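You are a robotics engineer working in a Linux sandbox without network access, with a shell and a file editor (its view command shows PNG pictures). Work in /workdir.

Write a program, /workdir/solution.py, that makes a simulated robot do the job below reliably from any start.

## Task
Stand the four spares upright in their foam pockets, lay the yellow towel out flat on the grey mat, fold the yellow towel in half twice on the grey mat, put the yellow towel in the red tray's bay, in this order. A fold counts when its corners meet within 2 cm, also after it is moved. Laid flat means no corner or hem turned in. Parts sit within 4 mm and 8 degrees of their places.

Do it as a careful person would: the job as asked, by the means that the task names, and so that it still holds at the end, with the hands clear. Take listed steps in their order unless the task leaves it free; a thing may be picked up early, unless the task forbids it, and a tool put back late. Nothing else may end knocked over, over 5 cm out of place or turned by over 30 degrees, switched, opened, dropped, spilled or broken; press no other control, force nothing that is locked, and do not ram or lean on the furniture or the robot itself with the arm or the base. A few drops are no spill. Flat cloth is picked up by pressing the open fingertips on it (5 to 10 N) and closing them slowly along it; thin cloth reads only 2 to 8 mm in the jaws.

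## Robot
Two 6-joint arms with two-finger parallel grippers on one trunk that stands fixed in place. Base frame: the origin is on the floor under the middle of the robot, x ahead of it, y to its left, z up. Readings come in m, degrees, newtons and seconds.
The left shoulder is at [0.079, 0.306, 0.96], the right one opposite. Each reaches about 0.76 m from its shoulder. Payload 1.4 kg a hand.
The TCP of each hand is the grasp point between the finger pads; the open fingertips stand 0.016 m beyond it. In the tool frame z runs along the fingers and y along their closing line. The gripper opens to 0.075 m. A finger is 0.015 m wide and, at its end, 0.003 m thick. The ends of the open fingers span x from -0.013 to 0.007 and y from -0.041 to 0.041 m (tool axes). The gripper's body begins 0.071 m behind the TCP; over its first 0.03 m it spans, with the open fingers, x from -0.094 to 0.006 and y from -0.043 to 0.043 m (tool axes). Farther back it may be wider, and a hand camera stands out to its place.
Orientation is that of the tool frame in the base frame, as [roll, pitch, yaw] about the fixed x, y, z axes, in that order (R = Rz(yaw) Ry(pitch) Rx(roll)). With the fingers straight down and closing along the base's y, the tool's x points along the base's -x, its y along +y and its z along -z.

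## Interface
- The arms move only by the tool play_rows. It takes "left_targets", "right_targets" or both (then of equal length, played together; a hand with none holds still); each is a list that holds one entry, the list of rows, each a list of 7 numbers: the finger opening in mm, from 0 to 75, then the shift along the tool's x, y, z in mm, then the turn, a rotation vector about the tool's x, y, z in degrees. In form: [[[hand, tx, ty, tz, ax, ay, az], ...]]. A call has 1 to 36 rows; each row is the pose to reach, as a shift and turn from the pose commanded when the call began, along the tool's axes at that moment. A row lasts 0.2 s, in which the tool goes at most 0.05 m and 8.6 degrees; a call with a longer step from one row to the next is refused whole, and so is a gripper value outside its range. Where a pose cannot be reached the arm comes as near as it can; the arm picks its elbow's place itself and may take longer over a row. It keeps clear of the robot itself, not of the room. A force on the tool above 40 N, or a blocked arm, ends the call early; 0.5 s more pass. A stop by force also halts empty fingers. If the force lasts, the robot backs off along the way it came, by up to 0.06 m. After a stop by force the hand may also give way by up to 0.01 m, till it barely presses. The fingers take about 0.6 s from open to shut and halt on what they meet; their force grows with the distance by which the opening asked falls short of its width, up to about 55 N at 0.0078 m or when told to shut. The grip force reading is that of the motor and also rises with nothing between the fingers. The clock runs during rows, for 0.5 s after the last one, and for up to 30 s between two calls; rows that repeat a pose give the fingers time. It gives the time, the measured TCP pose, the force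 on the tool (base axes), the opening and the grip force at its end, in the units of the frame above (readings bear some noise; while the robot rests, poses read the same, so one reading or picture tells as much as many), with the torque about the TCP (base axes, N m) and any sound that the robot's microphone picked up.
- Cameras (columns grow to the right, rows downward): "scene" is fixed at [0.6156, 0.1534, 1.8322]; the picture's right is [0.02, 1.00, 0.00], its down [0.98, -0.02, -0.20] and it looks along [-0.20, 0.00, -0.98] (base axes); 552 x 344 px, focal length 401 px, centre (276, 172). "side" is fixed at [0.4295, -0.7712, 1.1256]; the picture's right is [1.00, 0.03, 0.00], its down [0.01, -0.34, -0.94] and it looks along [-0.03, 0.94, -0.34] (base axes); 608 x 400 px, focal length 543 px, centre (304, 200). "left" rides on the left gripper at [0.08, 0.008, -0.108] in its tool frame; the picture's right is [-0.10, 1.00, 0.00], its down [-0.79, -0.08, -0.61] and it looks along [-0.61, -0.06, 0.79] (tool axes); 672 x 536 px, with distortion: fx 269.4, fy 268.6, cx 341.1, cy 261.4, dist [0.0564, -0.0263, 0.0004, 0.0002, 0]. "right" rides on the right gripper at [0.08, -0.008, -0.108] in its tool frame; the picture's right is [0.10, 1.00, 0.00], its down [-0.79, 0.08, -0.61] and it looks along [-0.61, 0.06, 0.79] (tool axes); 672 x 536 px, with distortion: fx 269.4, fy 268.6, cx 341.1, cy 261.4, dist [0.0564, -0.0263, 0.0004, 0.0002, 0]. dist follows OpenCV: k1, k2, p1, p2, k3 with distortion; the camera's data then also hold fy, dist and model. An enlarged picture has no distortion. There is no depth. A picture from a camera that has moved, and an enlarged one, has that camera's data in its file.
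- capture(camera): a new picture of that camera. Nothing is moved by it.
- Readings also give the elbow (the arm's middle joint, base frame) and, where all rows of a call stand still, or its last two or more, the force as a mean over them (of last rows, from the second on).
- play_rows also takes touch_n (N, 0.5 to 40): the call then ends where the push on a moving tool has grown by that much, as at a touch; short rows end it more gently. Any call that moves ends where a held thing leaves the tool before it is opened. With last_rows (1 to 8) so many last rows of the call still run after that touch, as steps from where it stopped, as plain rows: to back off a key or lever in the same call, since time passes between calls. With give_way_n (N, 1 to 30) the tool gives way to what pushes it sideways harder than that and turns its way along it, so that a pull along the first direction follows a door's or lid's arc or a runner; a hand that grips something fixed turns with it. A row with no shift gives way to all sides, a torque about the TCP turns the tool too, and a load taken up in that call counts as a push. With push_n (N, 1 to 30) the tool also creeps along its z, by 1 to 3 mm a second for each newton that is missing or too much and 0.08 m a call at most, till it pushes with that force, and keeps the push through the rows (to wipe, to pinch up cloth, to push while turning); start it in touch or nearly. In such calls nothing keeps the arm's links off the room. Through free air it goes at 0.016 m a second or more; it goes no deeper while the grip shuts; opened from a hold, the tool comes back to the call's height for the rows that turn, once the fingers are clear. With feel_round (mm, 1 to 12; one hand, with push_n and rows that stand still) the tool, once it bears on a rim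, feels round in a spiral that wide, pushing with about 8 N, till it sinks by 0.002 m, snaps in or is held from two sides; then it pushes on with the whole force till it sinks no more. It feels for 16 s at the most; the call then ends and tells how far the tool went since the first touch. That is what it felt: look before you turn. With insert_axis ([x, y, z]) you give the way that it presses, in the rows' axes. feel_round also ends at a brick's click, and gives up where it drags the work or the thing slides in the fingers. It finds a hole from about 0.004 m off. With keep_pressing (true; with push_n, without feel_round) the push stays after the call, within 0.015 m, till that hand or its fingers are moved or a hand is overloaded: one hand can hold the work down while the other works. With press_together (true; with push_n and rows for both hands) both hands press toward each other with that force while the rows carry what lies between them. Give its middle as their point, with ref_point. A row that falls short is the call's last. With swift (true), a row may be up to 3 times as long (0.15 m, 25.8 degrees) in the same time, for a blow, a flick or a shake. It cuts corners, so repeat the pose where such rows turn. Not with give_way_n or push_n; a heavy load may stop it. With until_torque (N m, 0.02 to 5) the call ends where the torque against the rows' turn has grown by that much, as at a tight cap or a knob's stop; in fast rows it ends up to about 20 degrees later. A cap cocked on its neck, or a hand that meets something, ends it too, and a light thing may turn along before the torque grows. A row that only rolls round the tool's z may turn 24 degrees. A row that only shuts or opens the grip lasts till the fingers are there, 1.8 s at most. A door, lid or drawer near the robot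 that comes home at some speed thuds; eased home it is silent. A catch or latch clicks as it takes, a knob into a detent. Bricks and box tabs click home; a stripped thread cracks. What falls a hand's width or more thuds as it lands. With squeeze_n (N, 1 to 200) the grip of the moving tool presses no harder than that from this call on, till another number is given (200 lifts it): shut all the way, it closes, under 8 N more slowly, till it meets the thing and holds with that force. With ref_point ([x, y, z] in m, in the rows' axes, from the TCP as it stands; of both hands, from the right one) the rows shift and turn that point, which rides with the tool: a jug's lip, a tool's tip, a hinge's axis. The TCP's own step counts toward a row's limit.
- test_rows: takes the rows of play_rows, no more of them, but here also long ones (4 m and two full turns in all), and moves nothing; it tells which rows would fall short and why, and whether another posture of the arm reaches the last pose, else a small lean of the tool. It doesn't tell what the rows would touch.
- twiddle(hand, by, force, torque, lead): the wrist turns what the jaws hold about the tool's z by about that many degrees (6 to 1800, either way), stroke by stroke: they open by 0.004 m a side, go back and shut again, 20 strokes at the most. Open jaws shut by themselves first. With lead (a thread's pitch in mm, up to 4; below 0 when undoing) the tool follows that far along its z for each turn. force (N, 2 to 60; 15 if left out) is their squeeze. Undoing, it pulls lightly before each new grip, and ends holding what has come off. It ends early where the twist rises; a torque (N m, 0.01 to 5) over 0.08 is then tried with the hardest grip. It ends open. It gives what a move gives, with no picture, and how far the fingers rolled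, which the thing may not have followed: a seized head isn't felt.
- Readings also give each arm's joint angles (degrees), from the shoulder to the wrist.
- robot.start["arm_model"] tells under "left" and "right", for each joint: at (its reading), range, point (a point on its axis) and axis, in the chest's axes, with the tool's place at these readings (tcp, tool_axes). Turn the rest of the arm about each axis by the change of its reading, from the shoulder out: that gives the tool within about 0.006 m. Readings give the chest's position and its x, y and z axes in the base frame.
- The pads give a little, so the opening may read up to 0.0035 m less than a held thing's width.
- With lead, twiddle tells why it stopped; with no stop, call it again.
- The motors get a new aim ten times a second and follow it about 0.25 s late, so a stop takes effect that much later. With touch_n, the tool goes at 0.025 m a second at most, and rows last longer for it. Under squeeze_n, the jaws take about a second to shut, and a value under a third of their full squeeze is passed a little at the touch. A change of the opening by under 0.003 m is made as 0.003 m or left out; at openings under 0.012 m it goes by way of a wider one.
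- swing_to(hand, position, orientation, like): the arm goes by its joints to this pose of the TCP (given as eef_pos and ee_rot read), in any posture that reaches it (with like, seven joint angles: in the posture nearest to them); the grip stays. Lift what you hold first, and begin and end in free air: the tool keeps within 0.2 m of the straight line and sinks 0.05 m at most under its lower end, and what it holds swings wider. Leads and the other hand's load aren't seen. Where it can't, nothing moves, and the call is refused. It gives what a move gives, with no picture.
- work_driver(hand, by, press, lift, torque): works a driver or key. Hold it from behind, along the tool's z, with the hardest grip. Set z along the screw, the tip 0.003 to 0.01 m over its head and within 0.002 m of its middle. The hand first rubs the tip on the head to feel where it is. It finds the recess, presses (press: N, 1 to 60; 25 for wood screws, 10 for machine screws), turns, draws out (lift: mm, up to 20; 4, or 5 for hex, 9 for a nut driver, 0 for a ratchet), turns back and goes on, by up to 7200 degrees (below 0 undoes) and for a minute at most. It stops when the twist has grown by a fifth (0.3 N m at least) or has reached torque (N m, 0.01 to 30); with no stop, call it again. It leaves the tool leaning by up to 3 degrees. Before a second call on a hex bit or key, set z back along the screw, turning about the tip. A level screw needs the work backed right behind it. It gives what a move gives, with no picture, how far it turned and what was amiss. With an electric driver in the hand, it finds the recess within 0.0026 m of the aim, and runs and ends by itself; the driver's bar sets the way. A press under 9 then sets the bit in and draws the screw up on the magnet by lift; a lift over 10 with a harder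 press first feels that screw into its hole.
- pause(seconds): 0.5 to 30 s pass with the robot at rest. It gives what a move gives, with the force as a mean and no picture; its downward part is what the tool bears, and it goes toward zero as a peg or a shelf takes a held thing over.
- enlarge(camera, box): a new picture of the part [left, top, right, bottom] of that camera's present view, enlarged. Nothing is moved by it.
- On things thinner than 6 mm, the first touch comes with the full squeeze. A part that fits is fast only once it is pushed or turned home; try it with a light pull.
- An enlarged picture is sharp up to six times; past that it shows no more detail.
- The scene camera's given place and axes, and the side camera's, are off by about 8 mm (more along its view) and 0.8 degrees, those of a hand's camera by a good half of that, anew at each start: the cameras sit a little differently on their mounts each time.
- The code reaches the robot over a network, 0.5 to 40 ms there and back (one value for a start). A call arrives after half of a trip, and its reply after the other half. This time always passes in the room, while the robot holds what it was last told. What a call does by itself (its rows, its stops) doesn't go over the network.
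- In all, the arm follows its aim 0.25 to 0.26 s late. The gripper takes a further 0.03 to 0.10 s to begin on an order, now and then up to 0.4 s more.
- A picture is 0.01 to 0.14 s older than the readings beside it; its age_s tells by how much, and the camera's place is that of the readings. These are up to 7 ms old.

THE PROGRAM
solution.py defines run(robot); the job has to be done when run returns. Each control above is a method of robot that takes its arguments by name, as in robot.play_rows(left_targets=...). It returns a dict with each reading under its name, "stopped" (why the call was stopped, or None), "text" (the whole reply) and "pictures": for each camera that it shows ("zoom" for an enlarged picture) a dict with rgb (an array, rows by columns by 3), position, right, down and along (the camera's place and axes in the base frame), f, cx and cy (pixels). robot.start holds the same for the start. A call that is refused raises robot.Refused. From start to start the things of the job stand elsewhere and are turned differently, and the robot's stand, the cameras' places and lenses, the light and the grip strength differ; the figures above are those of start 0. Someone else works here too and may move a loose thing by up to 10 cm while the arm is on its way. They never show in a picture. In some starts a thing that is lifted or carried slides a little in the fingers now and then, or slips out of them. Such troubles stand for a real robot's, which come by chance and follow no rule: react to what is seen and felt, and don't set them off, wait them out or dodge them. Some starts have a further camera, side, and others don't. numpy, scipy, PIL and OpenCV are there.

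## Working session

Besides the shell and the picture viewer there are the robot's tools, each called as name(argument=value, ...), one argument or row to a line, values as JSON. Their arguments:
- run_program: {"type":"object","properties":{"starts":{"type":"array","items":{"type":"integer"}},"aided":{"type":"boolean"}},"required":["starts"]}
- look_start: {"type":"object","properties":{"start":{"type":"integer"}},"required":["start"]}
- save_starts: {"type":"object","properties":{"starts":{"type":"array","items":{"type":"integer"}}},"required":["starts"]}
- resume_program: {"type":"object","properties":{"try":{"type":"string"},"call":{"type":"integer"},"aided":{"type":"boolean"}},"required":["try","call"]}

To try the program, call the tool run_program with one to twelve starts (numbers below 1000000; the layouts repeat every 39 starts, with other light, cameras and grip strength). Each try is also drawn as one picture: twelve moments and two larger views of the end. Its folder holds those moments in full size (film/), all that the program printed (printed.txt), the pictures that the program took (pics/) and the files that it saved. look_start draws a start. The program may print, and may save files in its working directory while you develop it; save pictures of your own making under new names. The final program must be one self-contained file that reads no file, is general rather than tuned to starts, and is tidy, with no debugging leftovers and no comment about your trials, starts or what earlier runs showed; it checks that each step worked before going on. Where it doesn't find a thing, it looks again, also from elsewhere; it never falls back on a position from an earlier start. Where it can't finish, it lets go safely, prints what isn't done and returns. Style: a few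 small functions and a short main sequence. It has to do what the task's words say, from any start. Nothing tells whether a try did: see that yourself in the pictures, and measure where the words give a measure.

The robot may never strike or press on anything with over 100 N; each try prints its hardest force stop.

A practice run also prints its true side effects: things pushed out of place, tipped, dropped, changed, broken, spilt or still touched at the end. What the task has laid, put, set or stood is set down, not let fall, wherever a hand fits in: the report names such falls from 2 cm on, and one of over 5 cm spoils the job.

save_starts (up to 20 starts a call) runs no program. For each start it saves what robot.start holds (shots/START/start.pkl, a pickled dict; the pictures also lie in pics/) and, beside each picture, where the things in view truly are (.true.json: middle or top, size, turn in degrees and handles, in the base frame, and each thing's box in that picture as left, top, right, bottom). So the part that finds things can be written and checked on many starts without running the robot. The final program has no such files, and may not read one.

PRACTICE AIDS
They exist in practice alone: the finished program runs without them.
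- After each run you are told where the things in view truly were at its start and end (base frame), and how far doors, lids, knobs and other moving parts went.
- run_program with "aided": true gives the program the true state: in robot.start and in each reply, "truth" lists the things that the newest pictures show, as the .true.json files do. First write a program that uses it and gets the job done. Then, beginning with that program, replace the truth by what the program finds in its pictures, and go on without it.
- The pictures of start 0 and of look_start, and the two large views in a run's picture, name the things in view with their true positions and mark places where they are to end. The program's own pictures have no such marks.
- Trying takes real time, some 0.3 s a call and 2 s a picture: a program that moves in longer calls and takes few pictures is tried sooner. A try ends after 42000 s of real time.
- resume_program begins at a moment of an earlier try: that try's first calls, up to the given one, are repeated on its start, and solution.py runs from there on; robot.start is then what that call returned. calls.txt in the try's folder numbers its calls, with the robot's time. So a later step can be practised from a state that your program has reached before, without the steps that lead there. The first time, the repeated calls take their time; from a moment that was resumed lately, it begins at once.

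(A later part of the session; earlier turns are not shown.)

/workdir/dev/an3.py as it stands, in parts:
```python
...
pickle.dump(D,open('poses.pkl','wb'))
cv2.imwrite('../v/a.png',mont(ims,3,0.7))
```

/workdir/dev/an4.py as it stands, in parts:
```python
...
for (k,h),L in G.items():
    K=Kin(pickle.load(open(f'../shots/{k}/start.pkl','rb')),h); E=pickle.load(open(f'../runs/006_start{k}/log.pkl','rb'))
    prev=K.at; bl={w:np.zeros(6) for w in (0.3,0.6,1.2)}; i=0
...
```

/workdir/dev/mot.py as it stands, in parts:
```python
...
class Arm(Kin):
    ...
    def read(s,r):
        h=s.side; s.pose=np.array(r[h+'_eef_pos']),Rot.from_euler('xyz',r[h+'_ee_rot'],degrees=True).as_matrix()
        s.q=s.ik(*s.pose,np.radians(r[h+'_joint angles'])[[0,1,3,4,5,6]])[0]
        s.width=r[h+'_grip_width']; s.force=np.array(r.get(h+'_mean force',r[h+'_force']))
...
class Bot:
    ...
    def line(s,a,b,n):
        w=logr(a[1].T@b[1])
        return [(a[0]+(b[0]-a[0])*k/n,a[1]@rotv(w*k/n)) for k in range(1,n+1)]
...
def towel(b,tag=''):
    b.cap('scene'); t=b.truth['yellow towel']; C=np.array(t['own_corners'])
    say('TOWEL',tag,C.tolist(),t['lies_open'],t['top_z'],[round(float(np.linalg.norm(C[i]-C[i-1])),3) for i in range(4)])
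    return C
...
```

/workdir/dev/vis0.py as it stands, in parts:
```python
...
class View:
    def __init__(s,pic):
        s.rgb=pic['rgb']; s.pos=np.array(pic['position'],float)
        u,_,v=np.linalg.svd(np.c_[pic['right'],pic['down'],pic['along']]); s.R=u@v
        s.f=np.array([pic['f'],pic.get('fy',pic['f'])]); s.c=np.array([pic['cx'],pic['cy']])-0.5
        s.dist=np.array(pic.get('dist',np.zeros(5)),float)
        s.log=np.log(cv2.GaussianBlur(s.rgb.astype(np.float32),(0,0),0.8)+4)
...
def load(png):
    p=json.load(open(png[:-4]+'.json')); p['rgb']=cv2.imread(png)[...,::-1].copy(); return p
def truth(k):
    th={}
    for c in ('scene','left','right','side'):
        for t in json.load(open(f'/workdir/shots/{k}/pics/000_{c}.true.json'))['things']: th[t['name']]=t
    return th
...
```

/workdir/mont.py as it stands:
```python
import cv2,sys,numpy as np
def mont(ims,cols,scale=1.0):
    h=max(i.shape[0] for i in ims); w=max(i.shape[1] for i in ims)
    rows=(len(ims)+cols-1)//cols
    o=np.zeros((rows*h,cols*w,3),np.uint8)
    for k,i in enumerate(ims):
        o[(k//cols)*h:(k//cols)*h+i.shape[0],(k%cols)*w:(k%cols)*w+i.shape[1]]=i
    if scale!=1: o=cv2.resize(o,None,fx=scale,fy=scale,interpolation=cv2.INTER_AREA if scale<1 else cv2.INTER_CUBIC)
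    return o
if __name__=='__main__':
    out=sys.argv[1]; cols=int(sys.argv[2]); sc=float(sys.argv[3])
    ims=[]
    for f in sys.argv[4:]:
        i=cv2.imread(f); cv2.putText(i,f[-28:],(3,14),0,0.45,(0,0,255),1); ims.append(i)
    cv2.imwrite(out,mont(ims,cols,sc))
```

```bash
mkdir -p /workdir/src && cd /workdir/src && cat > a_base.py <<'E'
"""Stands four spares in their foam pockets, then spreads, folds and stows the yellow towel."""
import cv2
import numpy as np
from scipy import ndimage
from scipy.spatial.transform import Rotation
import pickle, time  #dbg
LOG = []  #dbg
def note(*words):  #dbg
    if not LOG: LOG.append(open('log.txt', 'a', buffering=1)); np.set_printoptions(precision=4, suppress=True, linewidth=220)  #dbg
    print(*words, file=LOG[0])  #dbg

HANDS = ("left", "right")
X, Y, Z = np.eye(3)
DOWN = np.diag([-1.0, 1.0, -1.0])

# Sizes in metres.
TABLE = 0.735
MAT_SIZE = (0.45, 0.70)
TRAY_SIZE, TRAY_RIM = (0.36, 0.23), TABLE + 0.030
BOARD_SIZE, BOARD_TOP = (0.32, 0.13), TABLE + 0.009
FINGERTIP = 0.016


class Trouble(Exception):
    """A step could not be done."""


# ---------------------------------------------------------------- geometry

def norm(v):
    return float(np.linalg.norm(v))


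def unit(v):
    return np.asarray(v, float) / max(norm(v), 1e-9)


def turn(vector):
    return cv2.Rodrigues(np.asarray(vector, float))[0]


def angle_of(R):
    return Rotation.from_matrix(R).as_rotvec()


def heading(yaw):
    return np.array([np.cos(yaw), np.sin(yaw), 0.0])


def bearing(v):
    return float(np.arctan2(v[1], v[0]))


def at_height(p, z):
    return np.array([p[0], p[1], z], float)


def shifted(pose, change, pivot):
    """A pose moved by change[:3] and turned about the pivot by change[3:]."""
    Q = turn(change[3:])
    return pivot + change[:3] + Q @ (pose[0] - pivot), Q @ pose[1]


def hand_down(closing, pitch=0.0):
    """The tool with its fingers down and closing along a level line, pitched about that line."""
    y = unit(at_height(closing, 0))
    return turn(-y * pitch) @ np.c_[np.cross(y, -Z), y, -Z]


class Rect:
    """A level rectangle; its first axis points along yaw."""

    def __init__(self, centre, yaw, size):
        self.centre, self.yaw, self.size = np.array(centre, float), yaw, np.array(size, float)
        self.axes = turn(Z * yaw)

    def point(self, a, b, up=0.0):
        return self.centre + self.axes @ [a, b, up]

    def local(self, points):
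        return (np.asarray(points) - self.centre) @ self.axes

    def outside(self, points):
        """How far points lie beyond the outline; negative inside."""
        return (np.abs(self.local(points)[..., :2]) - self.size / 2).max(-1)

    def corners(self):
        return np.array([self.point(*self.size * signs / 2) for signs in ((-1, -1), (1, -1), (1, 1), (-1, 1))])
E
cat > b_sight.py <<'E'


# ---------------------------------------------------------------- pictures

GREY, DARK, WHITE, WOOD, RED, PALE, YELLOW, GREEN, BLUE, UNSEEN = (1 << i for i in range(10))


class View:
    """A picture with its camera, and a colour class for each pixel."""

    def __init__(self, picture, pose=None):
        self.rgb = picture["rgb"].astype(np.float32)
        self.pose = pose or self.stated_pose(picture)
        self.focal = np.array([picture["f"], picture.get("fy", picture["f"])])
        self.middle = np.array([picture["cx"], picture["cy"]]) - 0.5
        self.dist = np.array(picture.get("dist", np.zeros(5)), float)
        self.limit = np.array(self.rgb.shape[1::-1]) - 1

    @staticmethod
    def stated_pose(picture):
        u, _, v = np.linalg.svd(np.c_[picture["right"], picture["down"], picture["along"]])
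        return np.array(picture["position"], float), u @ v

    def project(self, points, pose=None):
        eye, R = pose or self.pose
        P = (np.asarray(points, float) - eye) @ R
        flat = np.clip(P[..., :2] / np.maximum(P[..., 2:], 1e-6), -3, 3)
        x, y = flat[..., 0], flat[..., 1]
        r = np.minimum(x * x + y * y, 2.8)
        k1, k2, p1, p2, _ = self.dist
        g = 1 + k1 * r + k2 * r * r
        bent = [x * g + 2 * p1 * x * y + p2 * (r + 2 * x * x), y * g + p1 * (r + 2 * y * y) + 2 * p2 * x * y]
        return np.stack(bent, -1) * self.focal + self.middle

    def rays(self, pixels):
        K = np.array([[self.focal[0], 0, self.middle[0]], [0, self.focal[1], self.middle[1]], [0, 0, 1]])
        flat = cv2.undistortPoints(np.asarray(pixels, float).reshape(-1, 1, 2), K, self.dist).reshape(-1, 2)
        return np.c_[flat, np.ones(len(flat))] @ self.pose[1].T

    def on_level(self, pixels, z):
        rays = self.rays(pixels)
        return self.pose[0] + rays * ((z - self.pose[0][2]) / rays[:, 2])[:, None]

    def holds(self, pixels, margin=0):
        return ((pixels >= margin) & (pixels <= self.limit - margin)).all(-1)

    def sample(self, image, pixels):
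        at = np.asarray(pixels, np.float32)
        grid = at.reshape(-1, at.shape[-2], 2)
        values = cv2.remap(image, grid[..., 0], grid[..., 1], cv2.INTER_LINEAR, borderMode=cv2.BORDER_REPLICATE)
        return values.reshape(at.shape[:-1] + image.shape[2:])

    def classes_at(self, pixels):
        i = np.clip(np.rint(pixels), 0, self.limit).astype(int)
        return np.where(self.holds(pixels), self.classes[i[..., 1], i[..., 0]], UNSEEN)

    def classify(self, grey_points):
        """Sorts the pixels by their colour relative to that of the mat, which is sought at grey_points."""
        light = np.log(cv2.GaussianBlur(self.rgb, (0, 0), 0.8) + 4)
        tone = np.dstack([light[..., 0] - light[..., 1], light[..., 2] - light[..., 1], light[..., 1]])
        pixels = self.project(grey_points)
        seen = self.sample(tone, pixels)[self.holds(pixels)]
        seen = seen[(np.abs(seen[:, 0] + 0.06) < 0.15) & (seen[:, 1] > -0.08) & (seen[:, 1] < 0.4)]
        grey = [-0.05, 0.08, 4.9]
        if len(seen) > 10:
            grey = np.median(seen[seen[:, 2] > np.percentile(seen[:, 2], 90) - 0.45], 0)
        self.tone = tone - np.float32(grey)
        red, blue, bright = self.tone.transpose(2, 0, 1)
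        rules = {RED: (red > 0.5) & (blue > -0.6), YELLOW: (blue < -0.6) & (red > 0.05),
                 GREEN: (red < -0.4) & (blue < -0.15), BLUE: (blue > 0.18) & (red < -0.13),
                 PALE: (red < -0.07) & (blue < -0.05), WOOD: (blue < -0.15) & (red > 0.04),
                 DARK: bright < -0.6, WHITE: bright > 0.25}
        self.classes = np.select(list(rules.values()), list(rules), GREY).astype(np.int16)
        return self

    def edge_offsets(self, pixels, normals, inner, outer, reach):
        """How far along each normal the picture changes from the inner colours to the outer ones."""
        steps = np.arange(-reach - 4, reach + 5)
        probes = pixels[:, None] + steps[None, :, None] * normals[:, None]
        classes, colours = self.classes_at(probes), self.sample(self.rgb, probes)
        before, after = classes & inner[:, None] > 0, classes & outer[:, None] > 0
        slope = np.zeros(classes.shape)
        slope[:, 1:-1] = np.linalg.norm(colours[:, 2:] - colours[:, :-2], axis=2)
        score = slope / (1 + (steps / (0.7 * reach + 1)) ** 2)
        score[:, 4:-4] *= before[:, 1:-7] & before[:, 2:-6] & after[:, 6:-2] & after[:, 7:-1]
        rows, peak = np.arange(len(pixels)), score[:, 4:-4].argmax(1) + 4
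        a, b, c = (slope[rows, peak + k] for k in (-1, 0, 1))
        return steps[peak] + np.clip(0.5 * (a - c) / np.minimum(a - 2 * b + c, -1e-3), -1, 1), score[rows, peak] > 3


def level_grid(centre, size, step):
    a, b = (np.arange(-s / 2, s / 2 + 1e-6, step) for s in size)
    return centre + np.stack(np.meshgrid(a, b, [0], indexing="ij"), -1)[:, :, 0]


def outline(rect, inner, outer, eye=None, step=0.008):
    """Edge samples of a rectangle: rows of point, direction, inner and outer colours.

    With an eye, the sides that face it are taken at their foot."""
    rows, corners = [], rect.corners()
    for a, b in zip(corners, np.roll(corners, -1, 0)):
        points = np.linspace(a, b, max(5, int(norm(b - a) / step)))[1:-1]
        if eye is not None and (eye - a) @ np.cross(b - a, Z) > 0:
            points[:, 2] = TABLE
        rows.append(np.c_[points, np.tile([*unit(b - a), inner, outer], (len(points), 1))])
    return np.vstack(rows)


def fit_edges(views, model, prior, reaches):
    """Finds the parameters with which model(view, parameters), a camera pose and edge samples, fits the views.

    Returns them with their covariance and the number of samples that agree."""
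    x, stiffness = np.zeros(len(prior)), np.linalg.inv(prior)
    for reach in reaches:
        misfit, slopes = [], []
        for view in views:
            pose, edges = model(view, x)
            pixels = view.project(edges[:, :3], pose)
            along = view.project(edges[:, :3] + 1e-3 * edges[:, 3:6], pose) - pixels
            normals = along[:, ::-1] * [-1, 1] / np.linalg.norm(along, axis=1, keepdims=True).clip(1e-9)
            offsets, found = view.edge_offsets(pixels, normals, *edges[:, 6:].T.astype(int), reach)
            nudged = (model(view, x + d) for d in np.eye(len(x)) * 1e-6)
            moves = [((view.project(e[:, :3], p) - pixels) * normals).sum(1) / 1e-6 for p, e in nudged]
            misfit.append(-offsets[found])
            slopes.append(np.transpose(moves)[found])
        misfit, J, step = np.concatenate(misfit), np.vstack(slopes), np.zeros(len(x))
        for share in (0.5, 0.35, 0.25, 0.18, 0.18):
            error, scale = misfit + J @ step, max(0.6, reach * share)
            weight = 1 / (2 * scale * (1 + (error / scale) ** 2)) ** 2
            H = J.T @ (J * weight[:, None]) + stiffness
            step -= np.linalg.solve(H, J.T @ (weight * error) + stiffness @ (x + step))
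        x = x + step
    return x, np.linalg.inv(H), int((np.abs(misfit + J @ step) < 1.2).sum())


def spread(*sigmas):
    return np.diag(np.hstack(sigmas).astype(float) ** 2)


def find_rect(view, size, z, own, around):
    """The rectangle of this size that best holds its own colours and is ringed by the others."""
    step, rim = 0.005, 7
    centre = np.array([0.45, 0.1, z])
    cells = np.rint(np.array(size) / step).astype(int)
    best = -np.inf, None
    for yaw in np.radians(np.arange(-87, 91, 3)):
        grid = centre + level_grid(np.zeros(3), (1.4, 1.4), step) @ turn(Z * yaw).T
        classes = view.classes_at(view.project(grid))
        score = (classes & own > 0).astype(np.float32) - (classes & around > 0)
        inside, ringed = (cv2.boxFilter(score, -1, tuple((cells + k)[::-1].tolist()), normalize=False,
                                        borderType=cv2.BORDER_CONSTANT) for k in (0, 2 * rim))
        total = inside - (ringed - inside).clip(0) - 0.7 * (ringed - inside).clip(max=0)
        peak = np.unravel_index(total.argmax(), total.shape)
        if total[peak] > best[0]:
            best = total[peak], Rect(grid[peak], yaw, size)
    return best[1]


class Bench:
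    """Where the mat, the tray and the board lie, and where the scene camera truly is."""

    def __init__(self, picture):
        view = View(picture).classify(level_grid([0.45, 0.1, TABLE], (0.4, 0.6), 0.02).reshape(-1, 3))
        self.mat = find_rect(view, MAT_SIZE, TABLE, GREY, WOOD)
        view.classify(self.grey_points())
        self.tray = find_rect(view, TRAY_SIZE, TRAY_RIM, RED, GREY | WOOD)
        self.board = find_rect(view, BOARD_SIZE, BOARD_TOP, PALE, GREY | WOOD)
        self.eye = view.pose
        self.refine([view], (12, 8, 5, 3, 3), camera=1.0)

    def grey_points(self):
        return level_grid(self.mat.centre, (0.42, 0.42), 0.016).reshape(-1, 3)

    def edges(self, eye, rects=None):
        mat, tray, board = rects or (self.mat, self.tray, self.board)
        return np.vstack([outline(mat, GREY | DARK, WOOD), outline(tray, RED, GREY | WOOD | DARK, eye),
                          outline(board, PALE, GREY | WOOD | DARK)])

    def refine(self, views, reaches, camera):
        def guess(x):
            rects = [Rect(r.centre + [a, b, 0], r.yaw + c, r.size)
                     for r, (a, b, c) in zip((self.mat, self.tray, self.board), x[6:].reshape(3, 3))]
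            return shifted(self.eye, x[:6], self.eye[0]), rects

        def model(view, x):
            pose, rects = guess(x)
            return pose, self.edges(self.eye[0], rects)

        prior = spread([0.01 * camera] * 3, [0.014 * camera] * 3, [0.02, 0.02, 0.05] * 3)
        x, _, self.support = fit_edges(views, model, prior, reaches)
        self.eye, (self.mat, self.tray, self.board) = guess(x)
E
cat > ../dev/lib.py <<'E'
import sys,glob,json,re,pickle; sys.path[:0]=['/workdir/dev','/workdir']
for _f in sorted(glob.glob('/workdir/src/[a-z]_*.py')): exec(compile(open(_f).read(),_f,'exec'))
from mont import mont
from vis0 import load,truth
np.set_printoptions(precision=4,suppress=True,linewidth=200)
def note(*a): pass
PAL={GREY:(128,128,128),DARK:(30,30,30),WHITE:(255,255,255),WOOD:(130,180,220),RED:(0,0,255),PALE:(150,200,120),YELLOW:(0,220,255),GREEN:(0,160,0),BLUE:(255,60,0)}
def paint(v):
    im=np.zeros(v.rgb.shape,np.uint8)
    for k,c in PAL.items(): im[v.classes==k]=c
    return im
def bgr(v): return v.rgb[...,::-1].astype(np.uint8).copy()
def dots(im,uv,c=(255,0,255),r=1,s=1):
    for u in np.asarray(uv).reshape(-1,2): cv2.circle(im,(int(((u[0]+.5)*s-.5)*16),int(((u[1]+.5)*s-.5)*16)),int(16*r),c,-1,cv2.LINE_AA,4)
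    return im
E
cd ../dev; cat > t1.py <<'E'
from lib import *
ims=[]
for k in range(26):
    T=truth(k); t=time.time(); p=load(f'../shots/{k}/pics/000_scene.png'); B=Bench(p); t=time.time()-t
    M=np.array(T['grey mat']['top']); d=lambda r,n:(B.mat.local(r.centre)-(np.array(T[n]['centre'])-M))[:2]*1000
    print(k,'mat',((B.mat.centre-M)[:2]*1000).round(0),np.degrees(B.mat.yaw).round(1),'tray',d(B.tray,'red call-out tray').round(1),np.degrees(B.tray.yaw-B.mat.yaw).round(1),'board',d(B.board,'narrow spares board').round(1),np.degrees(B.board.yaw-B.mat.yaw-np.radians(T['narrow spares board']['yaw']+90)).round(1),B.support,round(t,1),'eye',B.eye[0].round(2))
E
python t1.py
```

```text
Traceback (most recent call last):
  File "/workdir/dev/t1.py", line 4, in <module>
    T=truth(k); t=time.time(); p=load(f'../shots/{k}/pics/000_scene.png'); B=Bench(p); t=time.time()-t
                                                                             ~~~~~^^^
  File "/workdir/src/b_sight.py", line 169, in __init__
    self.refine([view], (12, 8, 5, 3, 3), camera=1.0)
    ~~~~~~~~~~~^^^^^^^^^^^^^^^^^^^^^^^^^^^^^^^^^^^^^^
  File "/workdir/src/b_sight.py", line 190, in refine
    x, _, self.support = fit_edges(views, model, prior, reaches)
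                         ~~~~~~~~~^^^^^^^^^^^^^^^^^^^^^^^^^^^^^^
  File "/workdir/src/b_sight.py", line 123, in fit_edges
    moves = [((view.project(e[:, :3], p) - pixels) * normals).sum(1) / 1e-6 for p, e in nudged]
               ~~~~~~~~~~~~~~~~~~~~~~~~~~^~~~~~~~
ValueError: operands could not be broadcast together with shapes (516,2) (518,2) 
```

```bash
cd /workdir/dev; sed -i 's|max(5, int(norm(b - a) / step))|max(5, round(norm(b - a) / step + 0.1))|' ../src/b_sight.py; python t1.py
```

```text
0 mat [-16.  10.] -0.0 tray [-0.2  0.8] 0.3 board [20.4  0.1] -0.4 332 1.7 eye [0.61 0.16 1.83]
1 mat [-1.  6.] 0.7 tray [-0.7 -0.7] 0.1 board [-1.1 -0.3] 0.3 354 1.9 eye [0.48 0.43 1.8 ]
2 mat [ -8. -18.] -0.2 tray [-1.   0.6] -0.1 board [-1.2  1.8] -0.1 344 1.7 eye [0.49 0.18 1.85]
3 mat [ 9. -3.] -0.5 tray [-0.2 -1.2] 0.1 board [-1. -1.] 0.6 370 1.9 eye [0.69 0.13 1.82]
4 mat [-5. -4.] 0.2 tray [-1.   1.4] -0.1 board [-1.3  0.6] -0.1 311 2.1 eye [0.49 0.19 1.86]
5 mat [ 4. -1.] 0.4 tray [-2.8  1.2] -0.1 board [-1.5  0. ] -0.3 336 1.9 eye [0.26 0.01 1.83]
6 mat [-7.  3.] 0.3 tray [-2.8  0.8] 0.2 board [-1.1 -0.1] -0.1 352 1.6 eye [0.71 0.16 1.79]
7 mat [-1.  9.] -0.1 tray [-1.4 -0.6] 0.1 board [-0.6  1.1] -0.4 352 1.7 eye [0.39 0.01 1.81]
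8 mat [-10.  -8.] 0.4 tray [-1.5  0.9] 0.0 board [-2.7  8.1] -3.6 305 1.6 eye [0.33 0.02 1.84]
9 mat [-137.  -15.] -89.4 tray [323.1 450.4] 89.6 board [-270.1 -196.8] 89.8 153 1.7 eye [0.27 0.17 2.2 ]
10 mat [5. 6.] 0.4 tray [-1.2 -0.4] 0.1 board [-0.7  0.5] -0.1 357 1.8 eye [0.47 0.31 1.83]
11 mat [-4. -8.] -0.1 tray [-1.8  0.9] -0.0 board [-1.3  1.3] 0.1 323 1.7 eye [0.27 0.04 1.86]
12 mat [-7.  4.] -0.5 tray [ 0.  -0.9] -0.1 board [22.3 -0.1] 0.8 324 1.7 eye [0.48 0.4  1.77]
13 mat [-10.  -6.] -0.4 tray [-0.6 -1.4] 0.2 board [-0.5 -0.3] 0.0 359 1.9 eye [0.65 0.36 1.78]
14 mat [ 6. -1.] -0.3 tray [-0.9  0.9] -0.1 board [-0.6  1.1] -0.1 327 1.6 eye [ 0.3  -0.01  1.81]
15 mat [-4. -3.] 0.3 tray [-1.6  0.2] -0.1 board [-0.9  0.4] 0.1 321 1.5 eye [0.53 0.1  1.84]
16 mat [-14.  17.] 0.2 tray [-1.7 -0.9] 0.2 board [0.1 1.1] -0.0 339 1.7 eye [0.23 0.01 1.81]
17 mat [19. 21.] 0.4 tray [-2.  -0.2] 0.1 board [-1.4 -0.1] 0.2 338 1.6 eye [0.45 0.36 2.17]
18 mat [-3.  2.] 0.1 tray [0.2 0.2] 0.0 board [-0.9  0.2] 0.3 375 1.5 eye [0.68 0.18 1.83]
19 mat [ 5. -3.] -0.0 tray [-2.8  1.1] -0.2 board [-377.2  -70.3] 85.0 196 1.6 eye [0.2  0.07 2.18]
20 mat [  1. -14.] 0.2 tray [-1.5  0.4] 0.0 board [-0.6  1.5] -0.1 353 1.6 eye [0.48 0.17 1.83]
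21 mat [  5. -10.] 0.1 tray [ 0.4 -0.8] -0.2 board [-1.  -0.4] -0.5 332 1.6 eye [ 0.68 -0.23  2.08]
22 mat [18.  4.] -0.1 tray [-1.2  0.3] -0.0 board [-1.3 -0. ] 0.0 353 1.8 eye [0.56 0.34 2.18]
23 mat [2. 4.] -0.4 tray [-1.  -0.6] -0.0 board [-1.2  0.5] 0.2 335 1.7 eye [0.56 0.26 1.83]
24 mat [15. -9.] 0.1 tray [-1.7  1.1] -0.2 board [-1.4  1.1] -0.3 345 1.7 eye [0.43 0.2  1.87]
25 mat [ -2. -18.] -0.2 tray [ 2.  -3.6] 0.2 board [-0.3  0.4] 0.2 276 1.8 eye [0.56 0.27 1.79]
```

```bash
cd /workdir/dev; cat > t2.py <<'E'
from lib import *
ims=[]
for k in (9,19,8,0):
    p=load(f'../shots/{k}/pics/000_scene.png'); B=Bench(p); v=View(p,B.eye).classify(B.grey_points())
    ims+=[bgr(v),dots(paint(v),v.project(B.edges(B.eye[0])[:,:3]))]
cv2.imwrite('../v/a.png',mont(ims,4,0.75))
E
python t2.py
```

```text
(no output)
```

View /workdir/v/a.png

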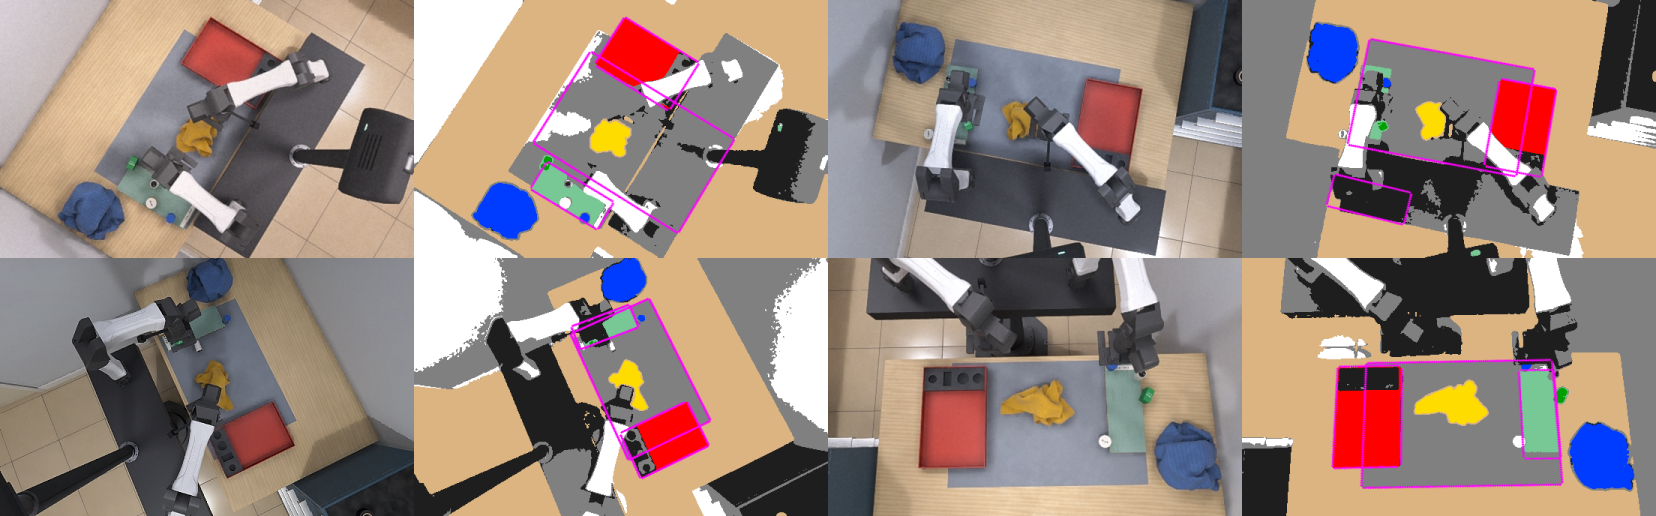

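```bash
cd /workdir/dev; cat > t2.py <<'E'
from lib import *
ims=[]
for k,z in ((17,0.0),(21,0.0),(17,0.89),(9,0.89)):
    p=load(f'../shots/{k}/pics/000_scene.png'); v=View(p)
    g=level_grid([0.3,0.1,z],(1.6,2.2),0.004); uv=v.project(g); im=v.sample(v.rgb,uv)[...,::-1].astype(np.uint8).copy(); im[~v.holds(uv)]=0
    for x in np.arange(-0.4,1.1,0.2): r=int((x+0.5)/0.004); cv2.line(im,(0,r),(600,r),(0,0,255),1); cv2.putText(im,f'{x:.1f}',(0,r),0,0.4,(0,255,255))
    for y in np.arange(-0.8,1.2,0.2): c=int((y+1.0)/0.004); cv2.line(im,(c,0),(c,400),(0,0,255),1); cv2.putText(im,f'{y:.1f}',(c,10),0,0.4,(0,255,255))
    ims.append(im)
cv2.imwrite('../v/a.png',mont(ims,2,1))
E
python t2.py
```

```text
(no output)
```

View /workdir/v/a.png

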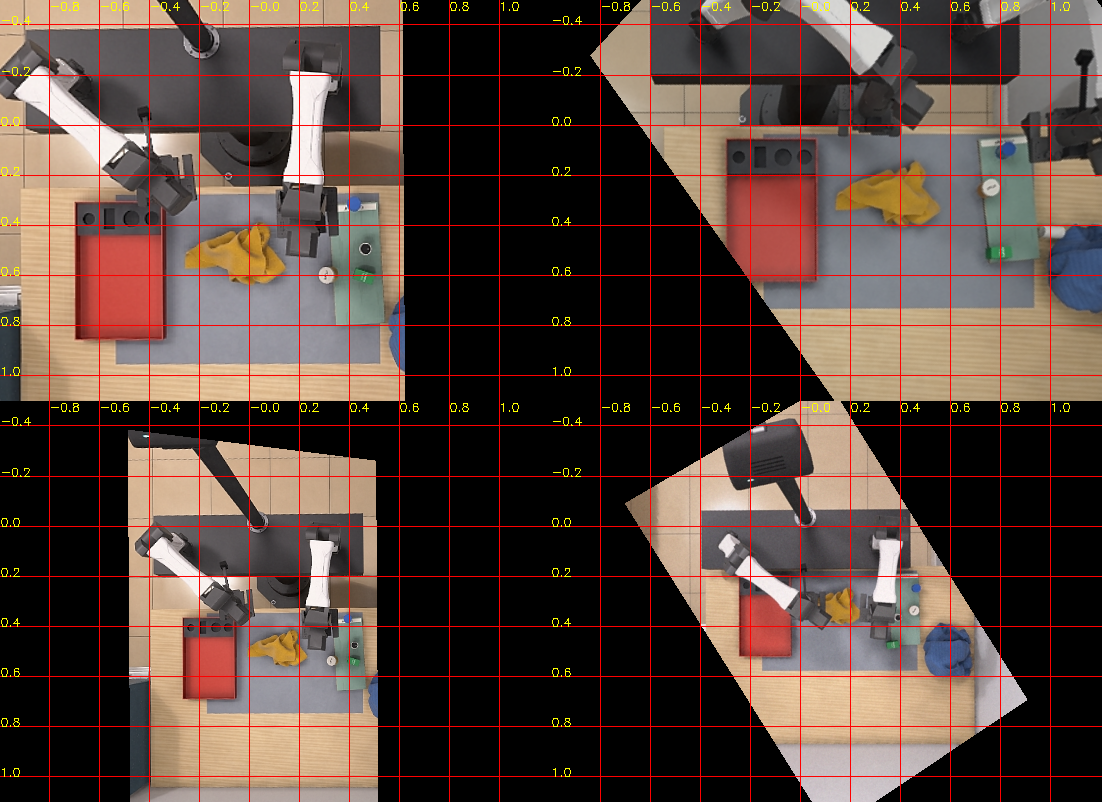

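```bash
cd /workdir/dev; cat > t2.py <<'E'
from lib import *
ims=[]
for k in (0,5):
    s=pickle.load(open(f'../shots/{k}/start.pkl','rb')); v=View(s['pictures']['side'])
    p=np.array(s['right_eef_pos']); R=Rotation.from_euler('xyz',s['right_ee_rot'],degrees=True).as_matrix()
    a,b=np.meshgrid(np.arange(-0.16,0.16,0.0006),np.arange(-0.30,0.05,0.0006)); g=p+a[...,None]*R[:,0]+b[...,None]*R[:,2]
    uv=v.project(g); im=(255*(v.sample(v.rgb,uv)[...,::-1]/255)**0.6).astype(np.uint8).copy(); im[~v.holds(uv)]=0
    for x in np.arange(-0.14,0.16,0.04): c=int((x+0.16)/0.0006); cv2.line(im,(c,0),(c,600),(0,0,255),1); cv2.putText(im,f'{x:.2f}',(c,10),0,0.4,(0,255,255))
    for z in np.arange(-0.28,0.05,0.04): r=int((z+0.3)/0.0006); cv2.line(im,(0,r),(600,r),(0,0,255),1); cv2.putText(im,f'{z:.2f}',(0,r),0,0.4,(0,255,255))
    ims.append(im)
i=cv2.imread(sorted(glob.glob('../runs/010_start5/pics/*_side.png'))[-1]); ims.append(cv2.resize(i[40:280,300:560],None,fx=2.2,fy=2.2,interpolation=cv2.INTER_CUBIC))
cv2.imwrite('../v/a.png',mont(ims,3,1))
E
python t2.py
```

```text
(no output)
```

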